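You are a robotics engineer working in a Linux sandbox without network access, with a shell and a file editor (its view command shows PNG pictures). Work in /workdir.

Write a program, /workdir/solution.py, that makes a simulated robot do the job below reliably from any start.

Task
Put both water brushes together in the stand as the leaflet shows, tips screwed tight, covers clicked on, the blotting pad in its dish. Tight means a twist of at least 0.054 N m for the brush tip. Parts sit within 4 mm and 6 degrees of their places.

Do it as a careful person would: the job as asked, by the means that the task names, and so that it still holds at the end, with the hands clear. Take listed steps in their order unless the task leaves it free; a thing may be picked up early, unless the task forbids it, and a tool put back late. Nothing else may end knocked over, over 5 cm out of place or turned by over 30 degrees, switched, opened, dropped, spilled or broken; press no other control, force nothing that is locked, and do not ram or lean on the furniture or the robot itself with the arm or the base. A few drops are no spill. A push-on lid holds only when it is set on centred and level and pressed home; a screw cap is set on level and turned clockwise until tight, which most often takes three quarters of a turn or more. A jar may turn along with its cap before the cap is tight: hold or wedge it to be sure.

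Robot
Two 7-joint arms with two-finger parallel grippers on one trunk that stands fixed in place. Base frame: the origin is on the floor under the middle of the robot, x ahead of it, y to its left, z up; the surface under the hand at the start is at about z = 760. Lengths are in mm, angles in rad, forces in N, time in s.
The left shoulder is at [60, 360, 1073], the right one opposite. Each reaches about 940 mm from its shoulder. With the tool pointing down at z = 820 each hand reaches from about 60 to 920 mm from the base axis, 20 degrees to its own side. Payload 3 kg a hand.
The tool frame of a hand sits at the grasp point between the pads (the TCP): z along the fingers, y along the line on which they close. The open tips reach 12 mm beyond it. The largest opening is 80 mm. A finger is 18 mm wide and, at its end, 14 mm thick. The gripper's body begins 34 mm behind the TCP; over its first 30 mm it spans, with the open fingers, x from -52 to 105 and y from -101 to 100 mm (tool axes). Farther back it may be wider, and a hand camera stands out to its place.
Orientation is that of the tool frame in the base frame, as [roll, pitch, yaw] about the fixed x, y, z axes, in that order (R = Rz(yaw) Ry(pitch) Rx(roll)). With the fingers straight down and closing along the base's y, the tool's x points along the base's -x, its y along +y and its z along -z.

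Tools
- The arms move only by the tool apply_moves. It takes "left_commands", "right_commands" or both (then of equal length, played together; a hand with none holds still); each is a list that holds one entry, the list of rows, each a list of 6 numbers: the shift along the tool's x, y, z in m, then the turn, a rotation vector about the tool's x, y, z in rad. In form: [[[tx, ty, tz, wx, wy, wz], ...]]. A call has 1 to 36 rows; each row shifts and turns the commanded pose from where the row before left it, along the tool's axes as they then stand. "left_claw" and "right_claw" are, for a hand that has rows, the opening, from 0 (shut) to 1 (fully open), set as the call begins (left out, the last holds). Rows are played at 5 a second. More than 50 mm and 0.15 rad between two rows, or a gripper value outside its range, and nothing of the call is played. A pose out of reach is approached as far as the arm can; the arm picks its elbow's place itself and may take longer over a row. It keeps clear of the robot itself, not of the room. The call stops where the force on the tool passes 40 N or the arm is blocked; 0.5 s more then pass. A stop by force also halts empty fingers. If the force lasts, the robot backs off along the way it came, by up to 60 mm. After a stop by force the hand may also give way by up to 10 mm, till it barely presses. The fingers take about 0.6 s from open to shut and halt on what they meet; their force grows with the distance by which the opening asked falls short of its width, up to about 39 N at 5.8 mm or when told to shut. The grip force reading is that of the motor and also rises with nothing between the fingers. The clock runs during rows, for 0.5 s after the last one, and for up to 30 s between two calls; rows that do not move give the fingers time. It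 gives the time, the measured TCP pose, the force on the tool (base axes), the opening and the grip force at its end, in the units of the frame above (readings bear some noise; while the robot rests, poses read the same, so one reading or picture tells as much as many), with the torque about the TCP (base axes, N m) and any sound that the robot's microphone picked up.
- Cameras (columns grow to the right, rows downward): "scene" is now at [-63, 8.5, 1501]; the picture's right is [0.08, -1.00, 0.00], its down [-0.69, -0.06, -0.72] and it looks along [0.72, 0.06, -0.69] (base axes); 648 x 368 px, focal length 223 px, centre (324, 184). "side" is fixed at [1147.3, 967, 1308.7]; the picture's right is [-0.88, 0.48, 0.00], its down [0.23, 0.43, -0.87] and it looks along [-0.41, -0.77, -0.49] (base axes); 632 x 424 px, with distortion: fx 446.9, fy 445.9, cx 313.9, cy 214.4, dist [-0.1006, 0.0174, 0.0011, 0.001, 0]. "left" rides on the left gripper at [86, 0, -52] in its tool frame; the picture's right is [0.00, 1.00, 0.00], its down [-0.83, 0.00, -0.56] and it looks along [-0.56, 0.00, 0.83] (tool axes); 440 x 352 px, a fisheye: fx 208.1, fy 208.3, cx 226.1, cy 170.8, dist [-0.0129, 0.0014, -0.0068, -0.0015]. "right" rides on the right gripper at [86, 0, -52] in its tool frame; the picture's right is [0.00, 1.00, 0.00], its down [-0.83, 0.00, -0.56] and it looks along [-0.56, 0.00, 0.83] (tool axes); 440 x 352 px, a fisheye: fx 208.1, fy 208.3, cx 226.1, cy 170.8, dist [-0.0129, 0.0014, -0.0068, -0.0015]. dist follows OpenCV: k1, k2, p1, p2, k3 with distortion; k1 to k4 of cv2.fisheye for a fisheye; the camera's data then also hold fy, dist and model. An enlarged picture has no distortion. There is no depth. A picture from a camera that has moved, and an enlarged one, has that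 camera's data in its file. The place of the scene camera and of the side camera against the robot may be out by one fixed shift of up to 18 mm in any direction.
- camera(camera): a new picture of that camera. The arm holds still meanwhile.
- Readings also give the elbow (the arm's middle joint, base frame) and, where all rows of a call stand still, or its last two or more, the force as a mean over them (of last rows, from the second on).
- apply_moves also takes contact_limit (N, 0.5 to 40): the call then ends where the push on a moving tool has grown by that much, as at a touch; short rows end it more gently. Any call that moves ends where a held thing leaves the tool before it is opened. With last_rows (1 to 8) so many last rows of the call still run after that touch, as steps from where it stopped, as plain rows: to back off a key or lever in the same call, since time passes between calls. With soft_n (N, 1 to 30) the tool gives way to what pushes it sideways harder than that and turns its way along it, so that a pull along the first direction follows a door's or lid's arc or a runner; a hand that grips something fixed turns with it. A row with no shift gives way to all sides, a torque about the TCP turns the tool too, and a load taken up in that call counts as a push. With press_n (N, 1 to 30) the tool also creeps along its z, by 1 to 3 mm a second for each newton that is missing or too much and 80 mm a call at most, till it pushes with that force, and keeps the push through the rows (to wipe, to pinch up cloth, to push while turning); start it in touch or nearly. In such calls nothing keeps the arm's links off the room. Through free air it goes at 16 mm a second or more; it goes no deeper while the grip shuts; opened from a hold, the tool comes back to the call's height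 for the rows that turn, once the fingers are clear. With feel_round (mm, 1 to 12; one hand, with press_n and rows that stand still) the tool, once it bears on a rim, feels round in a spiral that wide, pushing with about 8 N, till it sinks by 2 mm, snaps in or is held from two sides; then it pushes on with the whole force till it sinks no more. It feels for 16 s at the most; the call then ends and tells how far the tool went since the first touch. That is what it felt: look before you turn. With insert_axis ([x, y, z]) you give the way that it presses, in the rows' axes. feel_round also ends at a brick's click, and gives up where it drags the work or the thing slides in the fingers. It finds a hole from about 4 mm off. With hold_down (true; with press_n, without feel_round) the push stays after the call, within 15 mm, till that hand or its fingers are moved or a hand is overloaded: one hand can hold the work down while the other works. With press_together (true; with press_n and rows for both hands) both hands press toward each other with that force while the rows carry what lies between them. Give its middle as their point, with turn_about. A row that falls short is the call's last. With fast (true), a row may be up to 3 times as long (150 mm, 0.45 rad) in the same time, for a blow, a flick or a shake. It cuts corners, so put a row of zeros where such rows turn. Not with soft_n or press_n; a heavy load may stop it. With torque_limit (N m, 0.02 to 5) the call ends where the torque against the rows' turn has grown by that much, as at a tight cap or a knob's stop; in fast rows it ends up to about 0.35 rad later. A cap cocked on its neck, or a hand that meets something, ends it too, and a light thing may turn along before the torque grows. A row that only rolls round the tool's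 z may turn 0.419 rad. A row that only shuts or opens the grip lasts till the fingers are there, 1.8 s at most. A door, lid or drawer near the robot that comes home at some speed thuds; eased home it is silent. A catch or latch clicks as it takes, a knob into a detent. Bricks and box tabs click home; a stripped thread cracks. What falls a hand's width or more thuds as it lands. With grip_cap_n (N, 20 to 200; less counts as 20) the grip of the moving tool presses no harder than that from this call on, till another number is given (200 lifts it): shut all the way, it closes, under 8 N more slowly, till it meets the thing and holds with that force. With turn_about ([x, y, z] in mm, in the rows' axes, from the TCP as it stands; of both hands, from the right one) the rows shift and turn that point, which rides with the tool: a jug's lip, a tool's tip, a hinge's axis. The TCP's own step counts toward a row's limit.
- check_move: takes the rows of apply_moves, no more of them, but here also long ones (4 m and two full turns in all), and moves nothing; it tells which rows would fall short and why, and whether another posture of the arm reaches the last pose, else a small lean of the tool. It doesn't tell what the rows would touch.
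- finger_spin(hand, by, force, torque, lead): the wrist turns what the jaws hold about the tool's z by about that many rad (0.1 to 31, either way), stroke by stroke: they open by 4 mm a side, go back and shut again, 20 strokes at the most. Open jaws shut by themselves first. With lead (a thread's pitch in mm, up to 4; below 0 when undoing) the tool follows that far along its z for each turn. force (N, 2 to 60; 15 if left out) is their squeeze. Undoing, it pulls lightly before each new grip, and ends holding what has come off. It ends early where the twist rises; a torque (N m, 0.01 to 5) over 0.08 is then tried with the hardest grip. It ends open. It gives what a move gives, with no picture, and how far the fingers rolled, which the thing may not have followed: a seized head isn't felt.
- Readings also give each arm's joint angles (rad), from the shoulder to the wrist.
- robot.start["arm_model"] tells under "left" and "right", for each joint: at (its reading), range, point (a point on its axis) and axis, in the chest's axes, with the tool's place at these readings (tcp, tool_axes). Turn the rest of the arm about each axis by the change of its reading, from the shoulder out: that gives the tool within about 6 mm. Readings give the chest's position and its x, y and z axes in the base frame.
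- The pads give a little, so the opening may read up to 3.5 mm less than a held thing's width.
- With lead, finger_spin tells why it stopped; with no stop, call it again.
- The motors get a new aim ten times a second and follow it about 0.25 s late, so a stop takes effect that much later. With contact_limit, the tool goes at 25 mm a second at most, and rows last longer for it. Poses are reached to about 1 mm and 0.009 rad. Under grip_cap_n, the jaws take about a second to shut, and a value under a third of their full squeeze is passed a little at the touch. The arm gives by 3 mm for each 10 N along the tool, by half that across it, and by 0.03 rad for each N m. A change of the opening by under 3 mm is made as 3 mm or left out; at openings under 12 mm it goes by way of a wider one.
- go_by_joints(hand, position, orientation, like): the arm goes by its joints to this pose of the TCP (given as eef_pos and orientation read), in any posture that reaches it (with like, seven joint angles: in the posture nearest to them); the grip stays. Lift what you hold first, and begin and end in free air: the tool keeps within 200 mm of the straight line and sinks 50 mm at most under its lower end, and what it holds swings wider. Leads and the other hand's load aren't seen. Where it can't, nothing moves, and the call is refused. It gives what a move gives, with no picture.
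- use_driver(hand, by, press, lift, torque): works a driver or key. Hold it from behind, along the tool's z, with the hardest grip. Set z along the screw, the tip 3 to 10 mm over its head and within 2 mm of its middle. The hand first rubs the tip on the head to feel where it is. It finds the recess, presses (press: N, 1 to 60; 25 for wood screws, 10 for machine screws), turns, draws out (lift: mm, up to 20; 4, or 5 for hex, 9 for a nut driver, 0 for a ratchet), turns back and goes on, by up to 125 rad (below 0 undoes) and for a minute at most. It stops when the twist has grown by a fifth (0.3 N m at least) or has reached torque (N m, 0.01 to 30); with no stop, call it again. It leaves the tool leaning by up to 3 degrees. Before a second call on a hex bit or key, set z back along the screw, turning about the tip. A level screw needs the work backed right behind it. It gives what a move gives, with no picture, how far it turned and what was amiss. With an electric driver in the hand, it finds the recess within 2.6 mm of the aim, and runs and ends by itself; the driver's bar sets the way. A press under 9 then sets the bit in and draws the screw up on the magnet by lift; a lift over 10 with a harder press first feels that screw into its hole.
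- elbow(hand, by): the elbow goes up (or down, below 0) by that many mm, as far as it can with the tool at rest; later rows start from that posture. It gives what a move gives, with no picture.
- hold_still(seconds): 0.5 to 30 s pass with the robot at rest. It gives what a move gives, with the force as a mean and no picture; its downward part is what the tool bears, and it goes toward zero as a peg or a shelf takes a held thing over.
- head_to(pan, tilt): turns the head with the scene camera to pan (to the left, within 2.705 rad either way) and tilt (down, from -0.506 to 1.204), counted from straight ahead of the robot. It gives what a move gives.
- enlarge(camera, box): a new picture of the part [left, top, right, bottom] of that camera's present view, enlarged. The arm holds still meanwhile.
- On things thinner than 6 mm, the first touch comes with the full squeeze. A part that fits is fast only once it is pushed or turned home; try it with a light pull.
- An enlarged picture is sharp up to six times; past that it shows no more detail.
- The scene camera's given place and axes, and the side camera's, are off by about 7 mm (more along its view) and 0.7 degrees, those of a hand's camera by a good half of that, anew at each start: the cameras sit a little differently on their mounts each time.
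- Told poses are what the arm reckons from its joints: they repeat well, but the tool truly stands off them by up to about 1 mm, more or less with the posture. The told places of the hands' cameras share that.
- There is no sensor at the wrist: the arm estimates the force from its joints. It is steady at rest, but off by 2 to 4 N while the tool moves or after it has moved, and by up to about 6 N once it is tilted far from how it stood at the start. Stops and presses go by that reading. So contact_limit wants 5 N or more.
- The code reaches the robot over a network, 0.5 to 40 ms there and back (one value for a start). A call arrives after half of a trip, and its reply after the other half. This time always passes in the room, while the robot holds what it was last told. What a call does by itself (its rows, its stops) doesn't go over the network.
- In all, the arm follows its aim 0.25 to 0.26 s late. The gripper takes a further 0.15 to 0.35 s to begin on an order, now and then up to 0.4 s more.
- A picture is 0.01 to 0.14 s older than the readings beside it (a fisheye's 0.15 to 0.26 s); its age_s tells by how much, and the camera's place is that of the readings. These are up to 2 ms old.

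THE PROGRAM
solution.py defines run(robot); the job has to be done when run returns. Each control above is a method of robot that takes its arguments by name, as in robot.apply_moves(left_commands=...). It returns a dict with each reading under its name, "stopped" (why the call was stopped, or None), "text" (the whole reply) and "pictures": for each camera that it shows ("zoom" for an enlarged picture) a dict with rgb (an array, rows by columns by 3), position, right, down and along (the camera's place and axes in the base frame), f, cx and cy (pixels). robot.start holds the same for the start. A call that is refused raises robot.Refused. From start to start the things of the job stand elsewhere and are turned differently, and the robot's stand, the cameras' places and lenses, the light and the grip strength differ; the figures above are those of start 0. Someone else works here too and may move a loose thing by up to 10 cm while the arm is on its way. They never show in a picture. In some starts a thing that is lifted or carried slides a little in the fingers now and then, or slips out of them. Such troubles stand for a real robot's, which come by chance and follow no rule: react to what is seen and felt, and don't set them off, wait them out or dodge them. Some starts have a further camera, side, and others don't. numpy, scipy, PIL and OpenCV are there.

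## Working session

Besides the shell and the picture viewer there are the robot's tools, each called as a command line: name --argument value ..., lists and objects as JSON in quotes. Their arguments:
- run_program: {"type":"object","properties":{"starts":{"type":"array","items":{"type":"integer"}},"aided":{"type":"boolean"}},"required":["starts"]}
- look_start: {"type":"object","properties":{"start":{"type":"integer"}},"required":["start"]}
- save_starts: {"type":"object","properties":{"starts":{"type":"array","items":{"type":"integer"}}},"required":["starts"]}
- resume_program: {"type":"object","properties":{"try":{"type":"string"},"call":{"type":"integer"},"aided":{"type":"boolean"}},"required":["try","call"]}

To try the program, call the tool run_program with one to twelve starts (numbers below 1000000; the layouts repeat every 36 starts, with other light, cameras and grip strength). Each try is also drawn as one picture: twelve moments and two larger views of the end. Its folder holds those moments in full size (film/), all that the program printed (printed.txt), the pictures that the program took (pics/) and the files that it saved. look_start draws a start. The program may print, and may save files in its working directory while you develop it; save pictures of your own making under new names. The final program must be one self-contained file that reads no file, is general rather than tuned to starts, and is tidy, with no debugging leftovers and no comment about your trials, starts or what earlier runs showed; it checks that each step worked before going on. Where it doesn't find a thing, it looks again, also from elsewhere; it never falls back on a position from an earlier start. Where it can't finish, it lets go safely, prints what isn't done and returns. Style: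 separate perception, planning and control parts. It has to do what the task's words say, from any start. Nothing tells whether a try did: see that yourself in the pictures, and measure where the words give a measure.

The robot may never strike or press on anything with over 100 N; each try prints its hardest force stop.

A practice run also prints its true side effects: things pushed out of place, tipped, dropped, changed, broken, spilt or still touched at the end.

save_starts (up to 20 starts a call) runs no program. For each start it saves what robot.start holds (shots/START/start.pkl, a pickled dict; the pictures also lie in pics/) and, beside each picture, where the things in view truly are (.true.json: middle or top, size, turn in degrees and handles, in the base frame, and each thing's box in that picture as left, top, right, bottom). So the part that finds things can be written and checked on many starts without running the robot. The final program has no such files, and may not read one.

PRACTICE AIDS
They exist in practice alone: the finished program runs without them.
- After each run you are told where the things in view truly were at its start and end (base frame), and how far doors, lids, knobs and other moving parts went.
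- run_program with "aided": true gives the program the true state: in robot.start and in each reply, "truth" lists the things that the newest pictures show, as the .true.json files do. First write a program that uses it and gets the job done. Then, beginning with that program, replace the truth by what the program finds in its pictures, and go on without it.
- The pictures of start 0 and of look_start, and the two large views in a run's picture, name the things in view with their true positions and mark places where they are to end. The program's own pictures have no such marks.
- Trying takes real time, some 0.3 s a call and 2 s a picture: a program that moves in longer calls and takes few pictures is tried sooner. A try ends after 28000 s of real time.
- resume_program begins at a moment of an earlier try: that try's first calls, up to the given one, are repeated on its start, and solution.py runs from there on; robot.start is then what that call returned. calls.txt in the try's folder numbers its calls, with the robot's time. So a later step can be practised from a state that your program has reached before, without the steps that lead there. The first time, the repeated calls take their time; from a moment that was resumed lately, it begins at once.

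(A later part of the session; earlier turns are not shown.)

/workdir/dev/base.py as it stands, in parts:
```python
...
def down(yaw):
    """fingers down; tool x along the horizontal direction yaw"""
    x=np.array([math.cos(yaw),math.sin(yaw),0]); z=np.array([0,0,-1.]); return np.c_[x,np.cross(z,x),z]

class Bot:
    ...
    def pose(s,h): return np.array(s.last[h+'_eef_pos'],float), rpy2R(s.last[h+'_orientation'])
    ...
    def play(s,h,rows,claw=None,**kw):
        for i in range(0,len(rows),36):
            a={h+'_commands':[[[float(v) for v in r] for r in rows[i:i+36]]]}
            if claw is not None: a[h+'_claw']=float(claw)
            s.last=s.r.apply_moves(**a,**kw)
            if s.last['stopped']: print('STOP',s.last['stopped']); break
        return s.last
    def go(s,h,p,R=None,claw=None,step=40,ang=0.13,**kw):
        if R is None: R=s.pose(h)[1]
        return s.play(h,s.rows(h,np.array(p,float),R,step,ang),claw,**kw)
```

```bash
cd /workdir; ls runs/004_start0/pics; python3 -c "
from PIL import Image; import glob
for f in sorted(glob.glob('runs/004_start0/pics/*.png')): print(f, Image.open(f).size)"; cat runs/004_start0/pics/*zoom.json
cat > dev/mont.py <<'E'
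import sys,cv2,numpy as np
def mont(files,out,cols=3,scale=1.0):
    ims=[cv2.imread(f) for f in files]
    ims=[cv2.resize(i,None,fx=scale,fy=scale,interpolation=cv2.INTER_CUBIC if scale>1 else cv2.INTER_AREA) for i in ims]
    H=max(i.shape[0] for i in ims);W=max(i.shape[1] for i in ims)
    rows=(len(ims)+cols-1)//cols
    M=np.zeros((rows*H,cols*W,3),np.uint8)
    for k,(i,f) in enumerate(zip(ims,files)):
        cv2.putText(i,f.split('/')[-1][:-4],(3,14),0,0.45,(0,255,255),1)
        M[k//cols*H:k//cols*H+i.shape[0],k%cols*W:k%cols*W+i.shape[1]]=i
    cv2.imwrite(out,M)
if __name__=='__main__': mont(sys.argv[4:],sys.argv[1],int(sys.argv[2]),float(sys.argv[3]))
E
```

```text
000_left.json
000_left.png
000_right.json
000_right.png
000_scene.json
000_scene.png
000_side.json
000_side.png
005_zoom.json
005_zoom.png
007_zoom.json
007_zoom.png
010_left.json
010_left.png
011_zoom.json
011_zoom.png
012_zoom.json
012_zoom.png
013_zoom.json
013_zoom.png
014_zoom.json
014_zoom.png
015_zoom.json
015_zoom.png
019_right.json
019_right.png
020_zoom.json
020_zoom.png
022_right.json
022_right.png
023_zoom.json
023_zoom.png
025_right.json
025_right.png
026_zoom.json
026_zoom.png
028_right.json
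028_right.png
029_zoom.json
029_zoom.png
runs/004_start0/pics/000_left.png (440, 352)
runs/004_start0/pics/000_right.png (440, 352)
runs/004_start0/pics/000_scene.png (648, 368)
runs/004_start0/pics/000_side.png (632, 424)
runs/004_start0/pics/005_zoom.png (648, 368)
runs/004_start0/pics/007_zoom.png (648, 368)
runs/004_start0/pics/010_left.png (440, 352)
runs/004_start0/pics/011_zoom.png (440, 440)
runs/004_start0/pics/012_zoom.png (440, 440)
runs/004_start0/pics/013_zoom.png (440, 440)
runs/004_start0/pics/014_zoom.png (440, 440)
runs/004_start0/pics/015_zoom.png (440, 440)
runs/004_start0/pics/019_right.png (440, 352)
runs/004_start0/pics/020_zoom.png (440, 440)
runs/004_start0/pics/022_right.png (440, 352)
runs/004_start0/pics/023_zoom.png (440, 440)
runs/004_start0/pics/025_right.png (440, 352)
runs/004_start0/pics/026_zoom.png (440, 440)
runs/004_start0/pics/028_right.png (440, 352)
runs/004_start0/pics/029_zoom.png (440, 440)
{"position": [-73.4, 62.2, 1517.9], "right": [0.566, -0.8244, 0.0], "down": [-0.4668, -0.3205, -0.8242], "along": [0.6795, 0.4665, -0.5662], "f": 862.9, "cx": 281.4, "cy": 170.4, "age_s": 0.054}{"position": [-62.4, 0.0, 1501.4], "right": [0.0001, -1.0, 0.0], "down": [-0.6871, 0.0, -0.7266], "along": [0.7266, 0.0, -0.6871], "f": 1093.0, "cx": 343.6, "cy": 215.9, "age_s": 0.028}{"position": [400.7, 528.5, 1081.7], "right": [0.0049, 1.0, -0.0044], "down": [0.67, -0.0001, 0.7424], "along": [0.7423, -0.0066, -0.67], "f": 339.4, "cx": 235.3, "cy": 198.4, "age_s": 0.2}{"position": [400.7, 528.5, 1081.7], "right": [0.0049, 1.0, -0.0044], "down": [0.67, -0.0001, 0.7424], "along": [0.7424, -0.0065, -0.67], "f": 687.4, "cx": 459.8, "cy": 362.6, "age_s": 0.207}{"position": [400.7, 528.5, 1081.7], "right": [0.0049, 1.0, -0.0044], "down": [0.67, -0.0001, 0.7424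], "along": [0.7424, -0.0065, -0.67], "f": 717.1, "cx": 22.0, "cy": 364.8, "age_s": 0.204}{"position": [400.7, 528.5, 1081.7], "right": [0.0049, 1.0, -0.0043], "down": [0.67, -0.0001, 0.7424], "along": [0.7424, -0.0065, -0.67], "f": 662.0, "cx": 459.0, "cy": 9.4, "age_s": 0.21}{"position": [400.7, 528.5, 1081.7], "right": [0.0049, 1.0, -0.0044], "down": [0.67, -0.0001, 0.7424], "along": [0.7423, -0.0065, -0.67], "f": 693.7, "cx": 21.8, "cy": 5.2, "age_s": 0.217}{"position": [642.8, -0.5, 951.1], "right": [-0.0001, 1.0, -0.0016], "down": [0.8272, 0.001, 0.5619], "along": [0.5619, -0.0014, -0.8272], "f": 478.0, "cx": 223.1, "cy": 249.9, "age_s": 0.231}{"position": [654.1, -121.4, 931.8], "right": [-0.0008, 1.0, 0.0016], "down": [0.8259, -0.0003, 0.5638], "along": [0.5638, 0.0017, -0.8259], "f": 478.0, "cx": 223.1, "cy": 249.9, "age_s": 0.212}{"position": [559.7, -180.7, 912.4], "right": [0.0009, 1.0, 0.0019], "down": [0.8246, -0.0018, 0.5658], "along": [0.5658, 0.0011, -0.8246], "f": 478.0, "cx": 223.1, "cy": 249.9, "age_s": 0.226}{"position": [533.9, -64.4, 911.0], "right": [0.0033, 1.0, -0.0033], "down": [0.827, -0.0008, 0.5621], "along": [0.5621, -0.0045, -0.827], "f": 478.0, "cx": 223.1, "cy": 249.9, "age_s": 0.23}
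```

```bash
cd /workdir; P=runs/004_start0/pics; python3 - <<'E'
import cv2,numpy as np
P='runs/004_start0/pics/'
a=cv2.imread(P+'005_zoom.png'); cv2.imwrite('pics/a.png',cv2.resize(a,None,fx=2,fy=2,interpolation=cv2.INTER_CUBIC))
ims=[cv2.rotate(cv2.imread(P+f'0{i}_zoom.png'),cv2.ROTATE_180) for i in (15,14,13,12)]
cv2.imwrite('pics/b.png',cv2.resize(np.vstack([np.hstack(ims[:2]),np.hstack(ims[2:])]),None,fx=1.4,fy=1.4,interpolation=cv2.INTER_CUBIC))
E
python3 dev/mont.py pics/c.png 4 1 $P/019_right.png $P/022_right.png $P/025_right.png $P/028_right.png $P/020_zoom.png $P/023_zoom.png $P/026_zoom.png $P/029_zoom.png
```

```text
(no output)
```

View /workdir/pics/a.png

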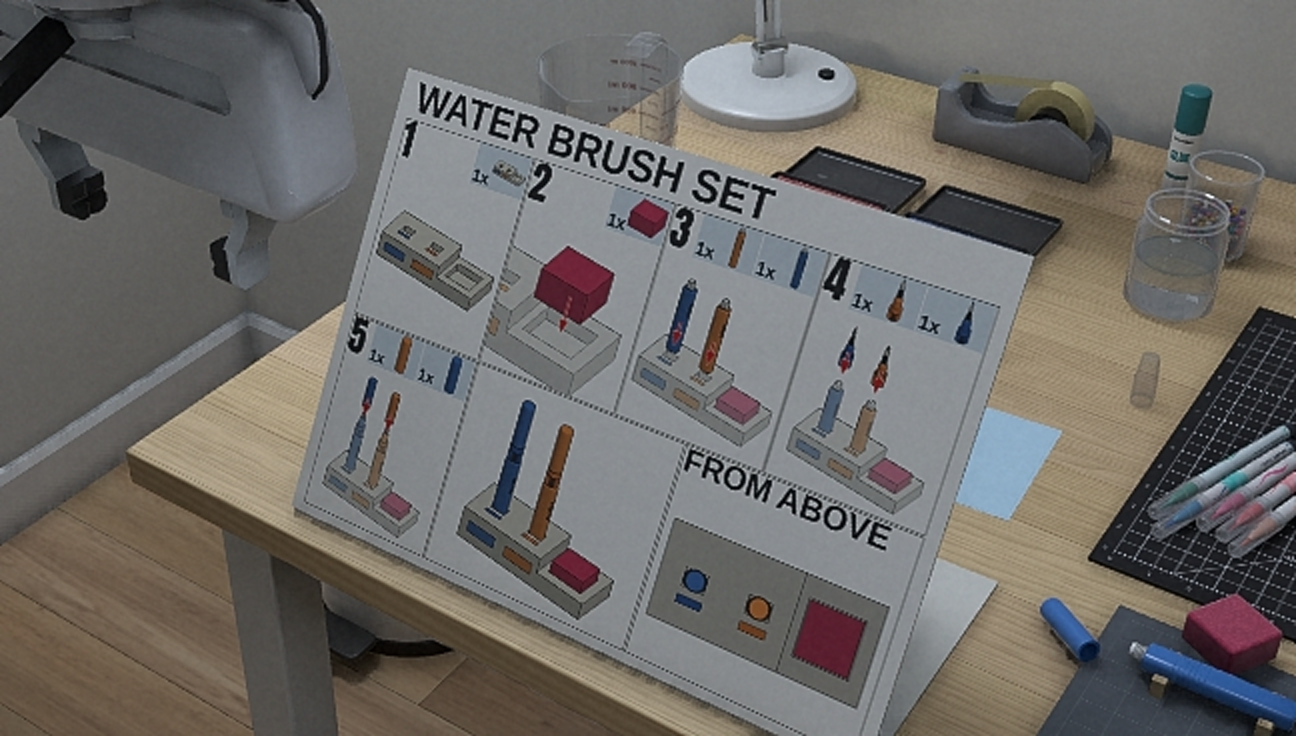

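View /workdir/pics/b.png

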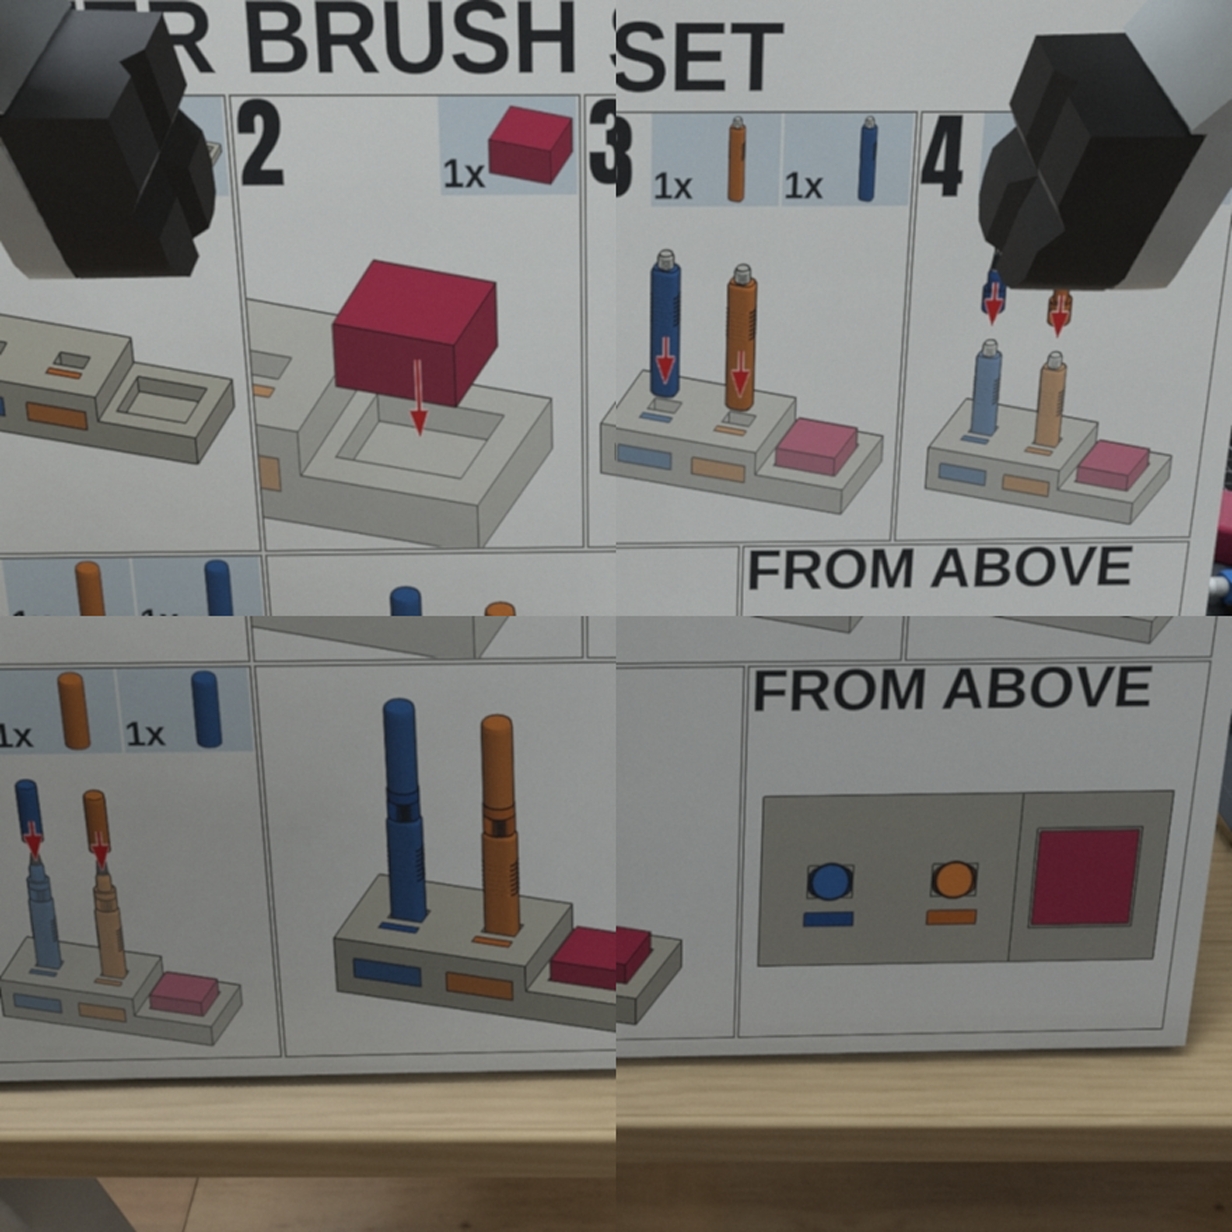

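View /workdir/pics/c.png

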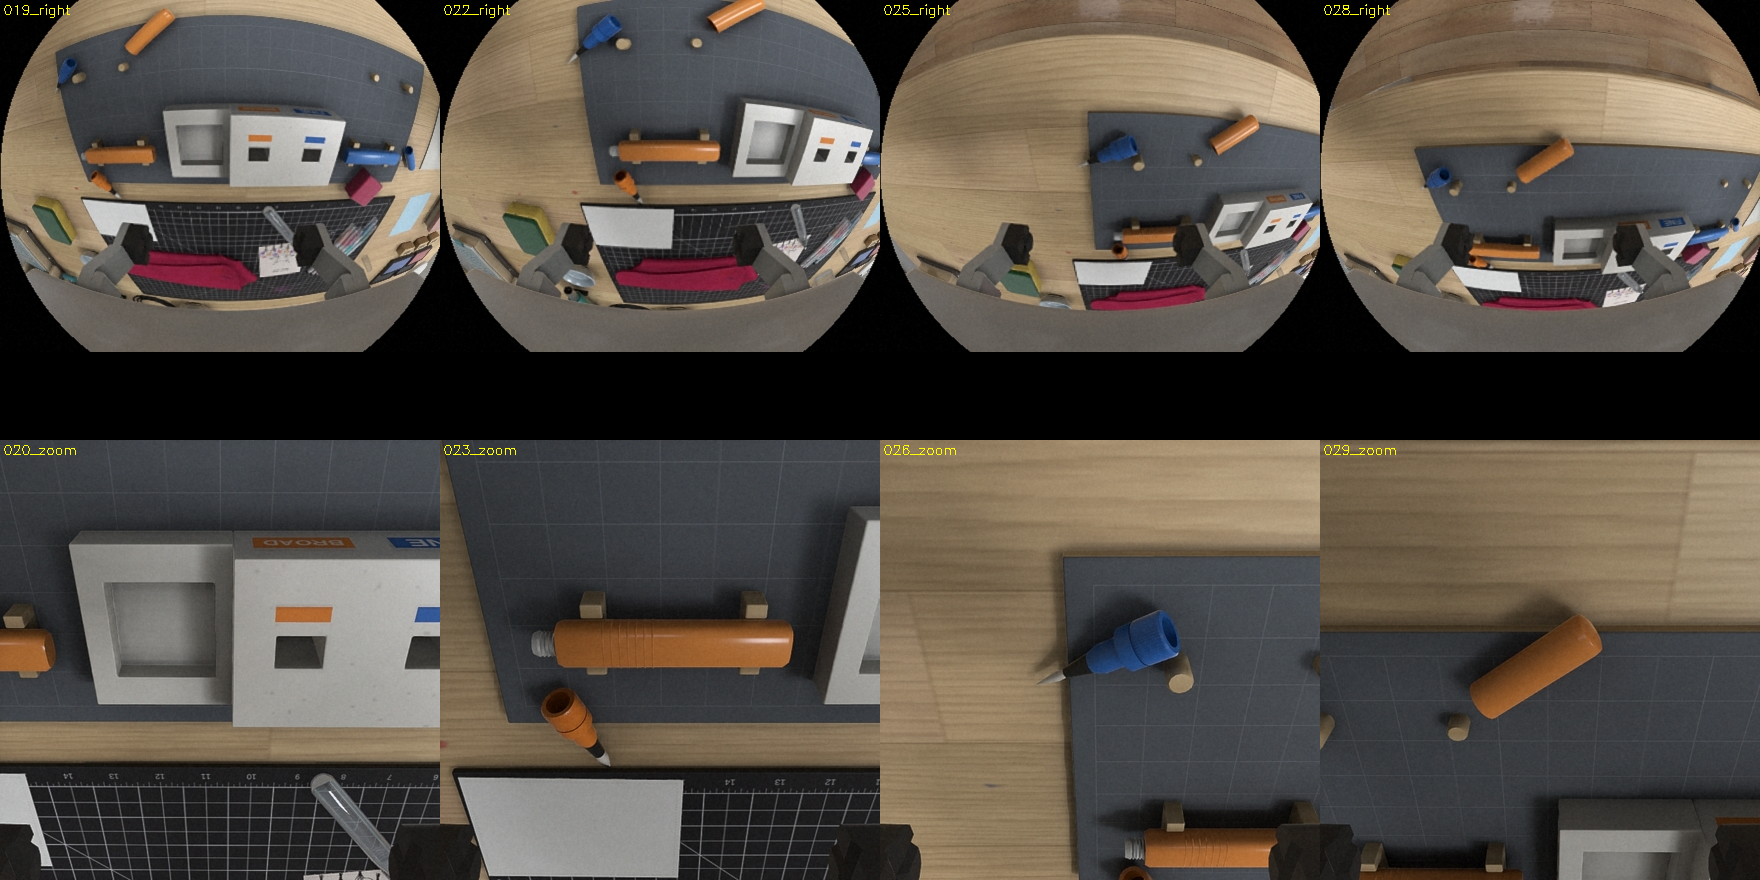

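View /workdir/runs/004_start0/pics/007_zoom.png

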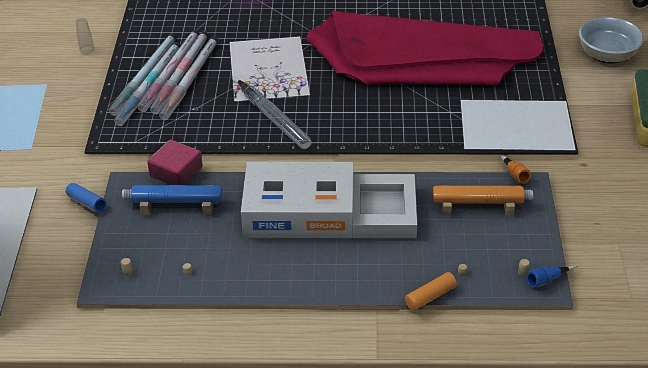

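```bash
cd /workdir; cat >> dev/base.py <<'E'
CAM_R=np.c_[[0,1,0],[-0.826,0,-0.5637],[-0.5637,0,0.826]]; CAM_P=np.array([86,0,-52.])
def look_pose(cam,target,right=None):
    cam=np.array(cam,float); al=np.array(target,float)-cam; al/=np.linalg.norm(al)
    if right is None: right=np.cross([0,0,1.],al)
    right=np.array(right,float); right-=al*(right@al); right/=np.linalg.norm(right)
    R=Rot.from_matrix(np.c_[right,np.cross(al,right),al]@CAM_R.T).as_matrix()
    return cam-R@CAM_P,R
def pix(pic,P):
    d=np.array(P,float)-pic['position']; x,y,z=d@pic['right'],d@pic['down'],d@pic['along']
    if pic.get('model')=='fisheye':
        r=math.hypot(x,y); t=math.atan2(r,z); k=pic['dist']; t=t*(1+k[0]*t**2+k[1]*t**4+k[2]*t**6+k[3]*t**8)
        return pic['cx']+pic['f']*t*x/max(r,1e-9),pic['cy']+pic['fy']*t*y/max(r,1e-9)
    return pic['cx']+pic['f']*x/z,pic['cy']+pic['f']*y/z
def zoom_at(b,h,P,half):
    p,R=b.pose(h); pic=dict(b.r.start['pictures'][h]); C=R@CAM_R
    pic.update(position=p+R@CAM_P,right=C[:,0],down=C[:,1],along=C[:,2])
    u,v=pix(pic,P)
    return b.r.enlarge(camera=h,box=[int(u-half),int(v-half),int(u+half),int(v+half)])
E
cat dev/base.py > solution.py; cat >> solution.py <<'E'
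def run(robot):
    b=Bot(robot)
    b.go('right',[600,-100,1000],down(math.pi))
    robot.enlarge(camera='right',box=[110,215,170,275])
    robot.enlarge(camera='right',box=[280,215,340,275])
    # left camera looks at the right hand's fingers
    p,R=look_pose([600,190,1010],[600,-100,1000]); r=b.go('left',p+[0,60,0],R); print(r['text'])
    robot.camera(camera='left')
    zoom_at(b,'left',[600,-100,1040],70)
    b.go('right',[600,-100,1000],down(math.pi+0.6))
    zoom_at(b,'left',b.pose('right')[0]+b.pose('right')[1]@[0,-40,0],17)
    b.go('right',[600,-100,1000],down(math.pi+math.pi/2))
    zoom_at(b,'left',[600,-100,1040],70)
    zoom_at(b,'left',[600,-100,1000],30)
    b.go('right',[600,-100,1000],down(math.pi+math.pi/2),claw=0)
    r=b.play('right',[[0]*6]*5); print(r['text'])
    zoom_at(b,'left',[600,-100,1010],20)
    robot.enlarge(camera='right',box=[190,215,260,285])
    b.go('right',[600,-100,1000],down(math.pi))
    zoom_at(b,'left',[600,-100,1010],20)
E
```

```text
(no output)
```

run_program --starts '[0]' --aided true

```text
start 0: the program ran to its end; ended at 15 s after 17 calls; force stops 0; side effects: none; picture: runs/005_start0/film.png
truly, at the start (base frame, mm): blotting pad middle [789.0, 183.0, 777.0], turned 61.0 degrees; brush barrel middle [740.0, 180.0, 780.0], turned -180.0 degrees; brush barrel middle [740.0, -120.0, 780.0], turned 0.0 degrees; brush tip middle [646.0, -179.0, 771.0], turned -100.0 degrees; brush cover middle [746.0, 266.0, 770.0], turned 135.0 degrees; brush tip middle [794.0, -154.0, 770.0], turned 19.0 degrees; brush cover middle [620.0, -64.0, 773.0], turned 37.0 degrees; brush stand middle [730.0, 27.0, 783.0], turned -90.0 degrees; project board middle [700.0, 30.0, 770.0], turned -90.0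 degrees; blank white card middle [867.0, -166.0, 765.0], its own corners [[825.0, -222.0, 765.0], [907.0, -223.0, 765.0], [909.0, -110.0, 765.0], [827.0, -109.0, 765.0]], 100% lying open; sponge middle [880.0, -325.0, 776.0]; water brush middle [864.0, 81.0, 772.0], turned 146.0 degrees; water brush leaflet middle [668.0, 528.0, 893.0], turned -89.0 degrees; terry cloth middle [994.0, -68.0, 772.0], its own corners [[1006.0, 27.0, 768.0], [979.0, -119.0, 768.0], [981.0, -202.0, 772.0], [955.0, 9.0, 781.0]], 52% lying open; ink mixing dish middle [1005.0, -285.0, 773.0], turned -90.0 degrees; brush head middle [920.0, 122.0, 772.0], turned 150.0 degrees
truly, at the end (base frame, mm): blotting pad middle [789.0, 183.0, 777.0], turned 61.0 degrees; brush barrel middle [740.0, 180.0, 780.0], turned -180.0 degrees; brush barrel middle [740.0, -120.0, 780.0], turned 0.0 degrees; brush tip middle [646.0, -179.0, 771.0], turned -100.0 degrees; brush cover middle [746.0, 266.0, 770.0], turned 135.0 degrees; brush tip middle [794.0, -154.0, 770.0], turned 19.0 degrees; brush cover middle [620.0, -64.0, 773.0], turned 37.0 degrees; project board middle [700.0, 30.0, 770.0], turned -90.0 degrees; brush stand middle [730.0, 27.0, 783.0], turned -90.0 degrees; blank white card middle [867.0, -166.0, 765.0], its own corners [[825.0, -222.0, 765.0], [907.0, -223.0, 765.0], [909.0, -110.0, 765.0], [827.0, -109.0, 765.0]], 100% lying open; water brush middle [864.0, 81.0, 772.0], turned 146.0 degrees; pen cap middle [896.0, 200.0, 771.0], turned -103.0 degrees; pen cap middle [886.0, 246.0, 771.0], turned -105.0 degrees; brush head middle [920.0, 122.0, 772.0], turned 150.0 degrees; pen cap middle [903.0, 254.0, 771.0], turned 72.0 degrees; sponge middle [880.0, -325.0, 776.0]
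time: 4.6
left_eef_pos: [599.8, 157.9, 1049.2]
left_orientation: [3.14, 0.935, 1.567]
left_wrist_force: [-1.1, 2.2, -0.4]
left_torque: [-0.07, -0.02, 0.52]
left_gripper_width: 80.1
left_gripper_force: 0.1
left_joint angles: [0.44, 0.108, -0.319, 2.131, 1.131, 1.131, -2.094]
left_elbow: [171.9, 336.1, 1378.9]
right_eef_pos: [599.6, -99.9, 999.8]
right_orientation: [3.141, 0.0, 3.141]
right_wrist_force: [-2.2, 0.8, -0.3]
right_torque: [-0.18, -0.27, -0.19]
right_gripper_width: 80.1
right_gripper_force: 0.1
right_joint angles: [0.319, 0.225, 0.136, 1.967, -0.038, 0.951, 0.475]
right_elbow: [199.1, -302.1, 1363.0]
left joints allow a turn about the tool's z of: [1.396, -4.014]
chest position: [-0.2, 0.2, 1072.9]
chest axes: [[1.0, 0.0, 0.0001], [0.0, 1.0, -0.0001], [-0.0001, 0.0001, 1.0]]
head pan, tilt: [0.086, 0.761]
time: 11.2
left_eef_pos: [599.6, 157.6, 1049.0]
left_orientation: [-3.142, 0.936, 1.573]
left_wrist_force: [-0.6, 2.1, 0.3]
left_mean force: [-0.58, 2.1, 0.33]
left_torque: [0.04, 0.02, 0.43]
left_gripper_width: 80.1
left_gripper_force: 0.0
left_joint angles: [0.44, 0.106, -0.319, 2.135, 1.131, 1.127, -2.091]
left_elbow: [171.9, 336.1, 1378.9]
right_eef_pos: [600.1, -99.3, 999.8]
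right_orientation: [3.142, -0.002, -1.574]
right_wrist_force: [1.0, 0.0, 1.2]
right_mean force: [1.06, 0.02, 1.21]
right_torque: [-0.06, 0.04, 0.12]
right_gripper_width: 0.0
right_gripper_force: 30.2
right_joint angles: [0.176, 0.236, 0.288, 1.962, -0.084, 0.955, -1.061]
right_elbow: [203.9, -310.1, 1362.0]
right joints allow a turn about the tool's z of: [3.142, -2.618]
chest position: [-0.1, 0.1, 1072.9]
chest axes: [[1.0, 0.0, 0.0], [0.0, 1.0, 0.0], [0.0, 0.0, 1.0]]
head pan, tilt: [0.086, 0.761]
```

```bash
cd /workdir; P=runs/005_start0/pics; python3 dev/mont.py pics/c.png 3 1 $P/*zoom.png
```

```text
(no output)
```

View /workdir/pics/c.png

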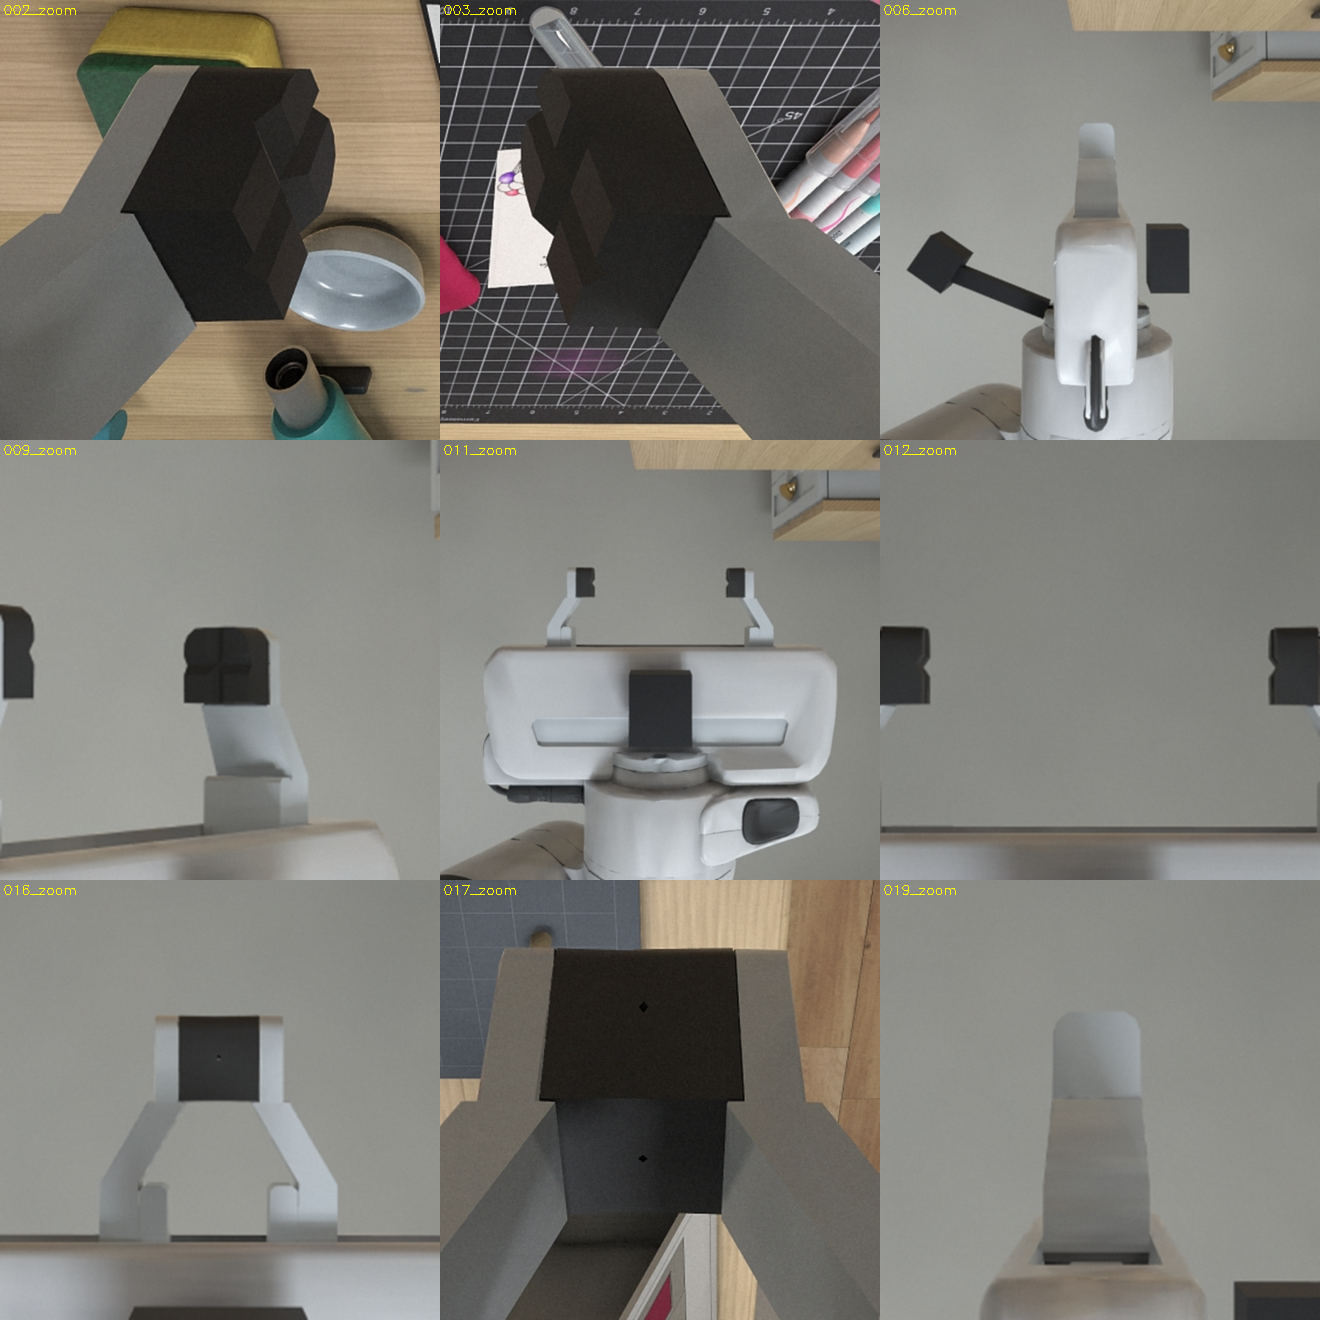

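```bash
cd /workdir; python3 dev/mont.py pics/c.png 4 1 $(for s in 1 2 3 5 7 9 12 14 21 24 27 33; do cp shots/$s/pics/000_right.png /tmp/s$s.png; echo /tmp/s$s.png; done); python3 - <<'E'
import json,pickle,numpy as np,collections
rel=collections.defaultdict(list); names=collections.Counter()
for s in range(36):
    T={}
    for c in ['scene','side','left','right']:
        try: d=json.load(open(f'shots/{s}/pics/000_{c}.true.json'))
        except Exception: continue
        for t in d['things']: T[(t['name'],tuple(t.get('centre',[0])))]=t
    for k in T: names[k[0]]+=1
    st=pickle.load(open(f'shots/{s}/start.pkl','rb'))
    B=np.mean([k[1] for k in T if k[0]=='brush barrel'],0)-[40,0,0]
    far=[]
    for k,t in T.items():
        if k[0] in ('blotting pad','brush tip','brush cover'):
            c=np.array(k[1]); d=min(np.hypot(c[0]-60,c[1]-360),np.hypot(c[0]-60,c[1]+360))
            rel[k[0]].append(list(c[:2]-B[:2])+[c[2],t['tilt']])
            if d>790: far.append((k[0][6:],int(d),t['yaw']))
    L=[k[1] for k in T if 'leaflet' in k[0]]
    print(s,B[:2].round(),'leaf',(np.array(L[0])[:2]-B[:2]).round() if L else None,'L',np.round(st['left_eef_pos']),'R',np.round(st['right_eef_pos']),far,len(st['pictures']))
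for k,v in rel.items(): print(k,np.min(v,0),np.max(v,0),len(v))
print(names)
E
```

```text
0 [700.  30.] leaf [-32. 498.] L [ 472.  244. 1083.] R [ 658. -155. 1024.] [] 4
1 [750. -20.] leaf [  2. 456.] L [ 631.  199. 1027.] R [ 536. -313. 1041.] [('cover', 840, 23.0)] 4
2 [650. -70.] leaf None L [ 484.   23. 1117.] R [ 404. -354. 1067.] [] 4
3 [750.  80.] leaf [-17. 474.] L [ 564.  283. 1085.] R [ 587. -158. 1035.] [('tip', 838, -143.0)] 4
4 [ 600. -120.] leaf [  3. 497.] L [ 561.  110. 1088.] R [ 520. -329. 1082.] [] 4
5 [750. -70.] leaf [  9. 484.] L [ 653.  105. 1063.] R [ 546. -373. 1073.] [('cover', 847, -39.0)] 4
6 [700. -20.] leaf [  2. 508.] L [ 389.  621. 1024.] R [ 525. -323. 1042.] [] 4
7 [700. -20.] leaf [-30. 498.] L [ 632.  180. 1050.] R [ 453. -312. 1072.] [] 4
8 [600.  30.] leaf [-25. 504.] L [ 472.  295. 1121.] R [ 529. -236. 1105.] [] 4
9 [750. -20.] leaf [-20. 466.] L [ 620.  173. 1053.] R [ 524. -221. 1048.] [('tip', 800, -74.0)] 4
10 [650. -20.] leaf [ -7. 490.] L [ 563.  298. 1116.] R [ 557. -247. 1115.] [] 4
11 [700.  30.] leaf [ -7. 490.] L [ 629.  252. 1030.] R [ 592. -231. 1049.] [] 4
12 [750. -20.] leaf None L [ 522.  183. 1113.] R [ 558. -343. 1064.] [('tip', 809, 3.0)] 4
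13 [650. -20.] leaf [  5. 488.] L [ 489.  197. 1042.] R [ 550. -242. 1072.] [] 4
14 [600.  80.] leaf [ 23. 513.] L [ 562.  353. 1076.] R [ 623. -169. 1084.] [] 4
15 [700. -70.] leaf [-38. 474.] L [ 479.   78. 1035.] R [ 435. -298. 1034.] [] 4
16 [ 750. -120.] leaf None L [ 408.   46. 1076.] R [ 392. -364. 1056.] [] 4
17 [600.  80.] leaf [ -4. 482.] L [ 572.  283. 1054.] R [ 623. -189. 1050.] [] 4
18 [650. -70.] leaf [-20. 506.] L [ 534.  184. 1031.] R [ 563. -240. 1078.] [] 4
19 [ 700. -120.] leaf [ -3. 510.] L [ 592.  151. 1048.] R [ 399. -329. 1064.] [('cover', 790, 9.0)] 4
20 [750. -70.] leaf [ -4. 461.] L [ 510.  145. 1068.] R [ 434. -292. 1084.] [('tip', 854, -41.0), ('cover', 793, 37.0)] 4
21 [650.  30.] leaf [-23. 468.] L [ 478.  229. 1064.] R [ 547. -256. 1030.] [] 4
22 [750. -20.] leaf [-26. 496.] L [ 504.  156. 1075.] R [ 563. -237. 1092.] [] 4
23 [600.  80.] leaf [ -1. 524.] L [ 516.  337. 1069.] R [ 492. -176. 1106.] [] 4
24 [650.  30.] leaf [-13. 518.] L [ 490.  225. 1014.] R [ 582. -287. 1112.] [] 4
25 [750. -20.] leaf [ 12. 516.] L [ 548.  194. 1057.] R [ 434. -283. 1050.] [('ng pad', 825, -163.0), ('tip', 792, 55.0)] 4
26 [600. -70.] leaf None L [ 408.   40. 1101.] R [ 459. -368. 1036.] [] 4
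27 [650.  30.] leaf [-27. 454.] L [ 603.  235. 1107.] R [ 559. -251. 1022.] [] 4
28 [750.  30.] leaf [-13. 526.] L [ 577.  201. 1048.] R [ 664. -210. 1113.] [('tip', 827, 12.0), ('cover', 806, 13.0)] 4
29 [700.  30.] leaf [ -7. 516.] L [ 480.  206. 1044.] R [ 619. -301. 1049.] [] 4
30 [700. -70.] leaf [-21. 502.] L [ 550.  164. 1027.] R [ 494. -322. 1106.] [('tip', 816, 111.0)] 4
31 [700. -20.] leaf [-17. 484.] L [ 556.  295. 1014.] R [ 513. -205. 1072.] [('tip', 795, 51.0)] 4
32 [600. -70.] leaf [ -3. 528.] L [ 656.  219. 1073.] R [ 443. -342. 1088.] [] 4
33 [700.  30.] leaf [-22. 466.] L [ 504.  218. 1093.] R [ 505. -198. 1057.] [('cover', 816, 31.0)] 4
34 [700.  30.] leaf [  5. 509.] L [ 489.  291. 1120.] R [ 631. -258. 1116.] [] 4
35 [650.  30.] leaf [ -1. 480.] L [ 553.  134. 1035.] R [ 553. -389. 1036.] [] 4
blotting pad [-102.  -229.5  775.     0. ] [ 95.  226.5 777.   17. ] 36
brush tip [-120.  -225.5  766.    83. ] [109. 252. 772. 109.] 72
brush cover [-135.  -274.5  767.    77. ] [112. 236. 774. 105.] 72
Counter({'brush barrel': 72, 'brush tip': 72, 'brush cover': 72, 'blotting pad': 36, 'project board': 32, 'water brush leaflet': 32, 'brush stand': 31, 'pen cap': 25, 'blank white card': 19, 'sponge': 19, 'water brush': 15, 'blue card': 14, 'brush head': 9, 'harbour brush pen': 8, 'gift box lid': 3, 'ink mixing dish': 2, 'lagoon brush pen': 2, 'terry cloth': 1, 'melon brush pen': 1, 'water brush cap': 1})
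```

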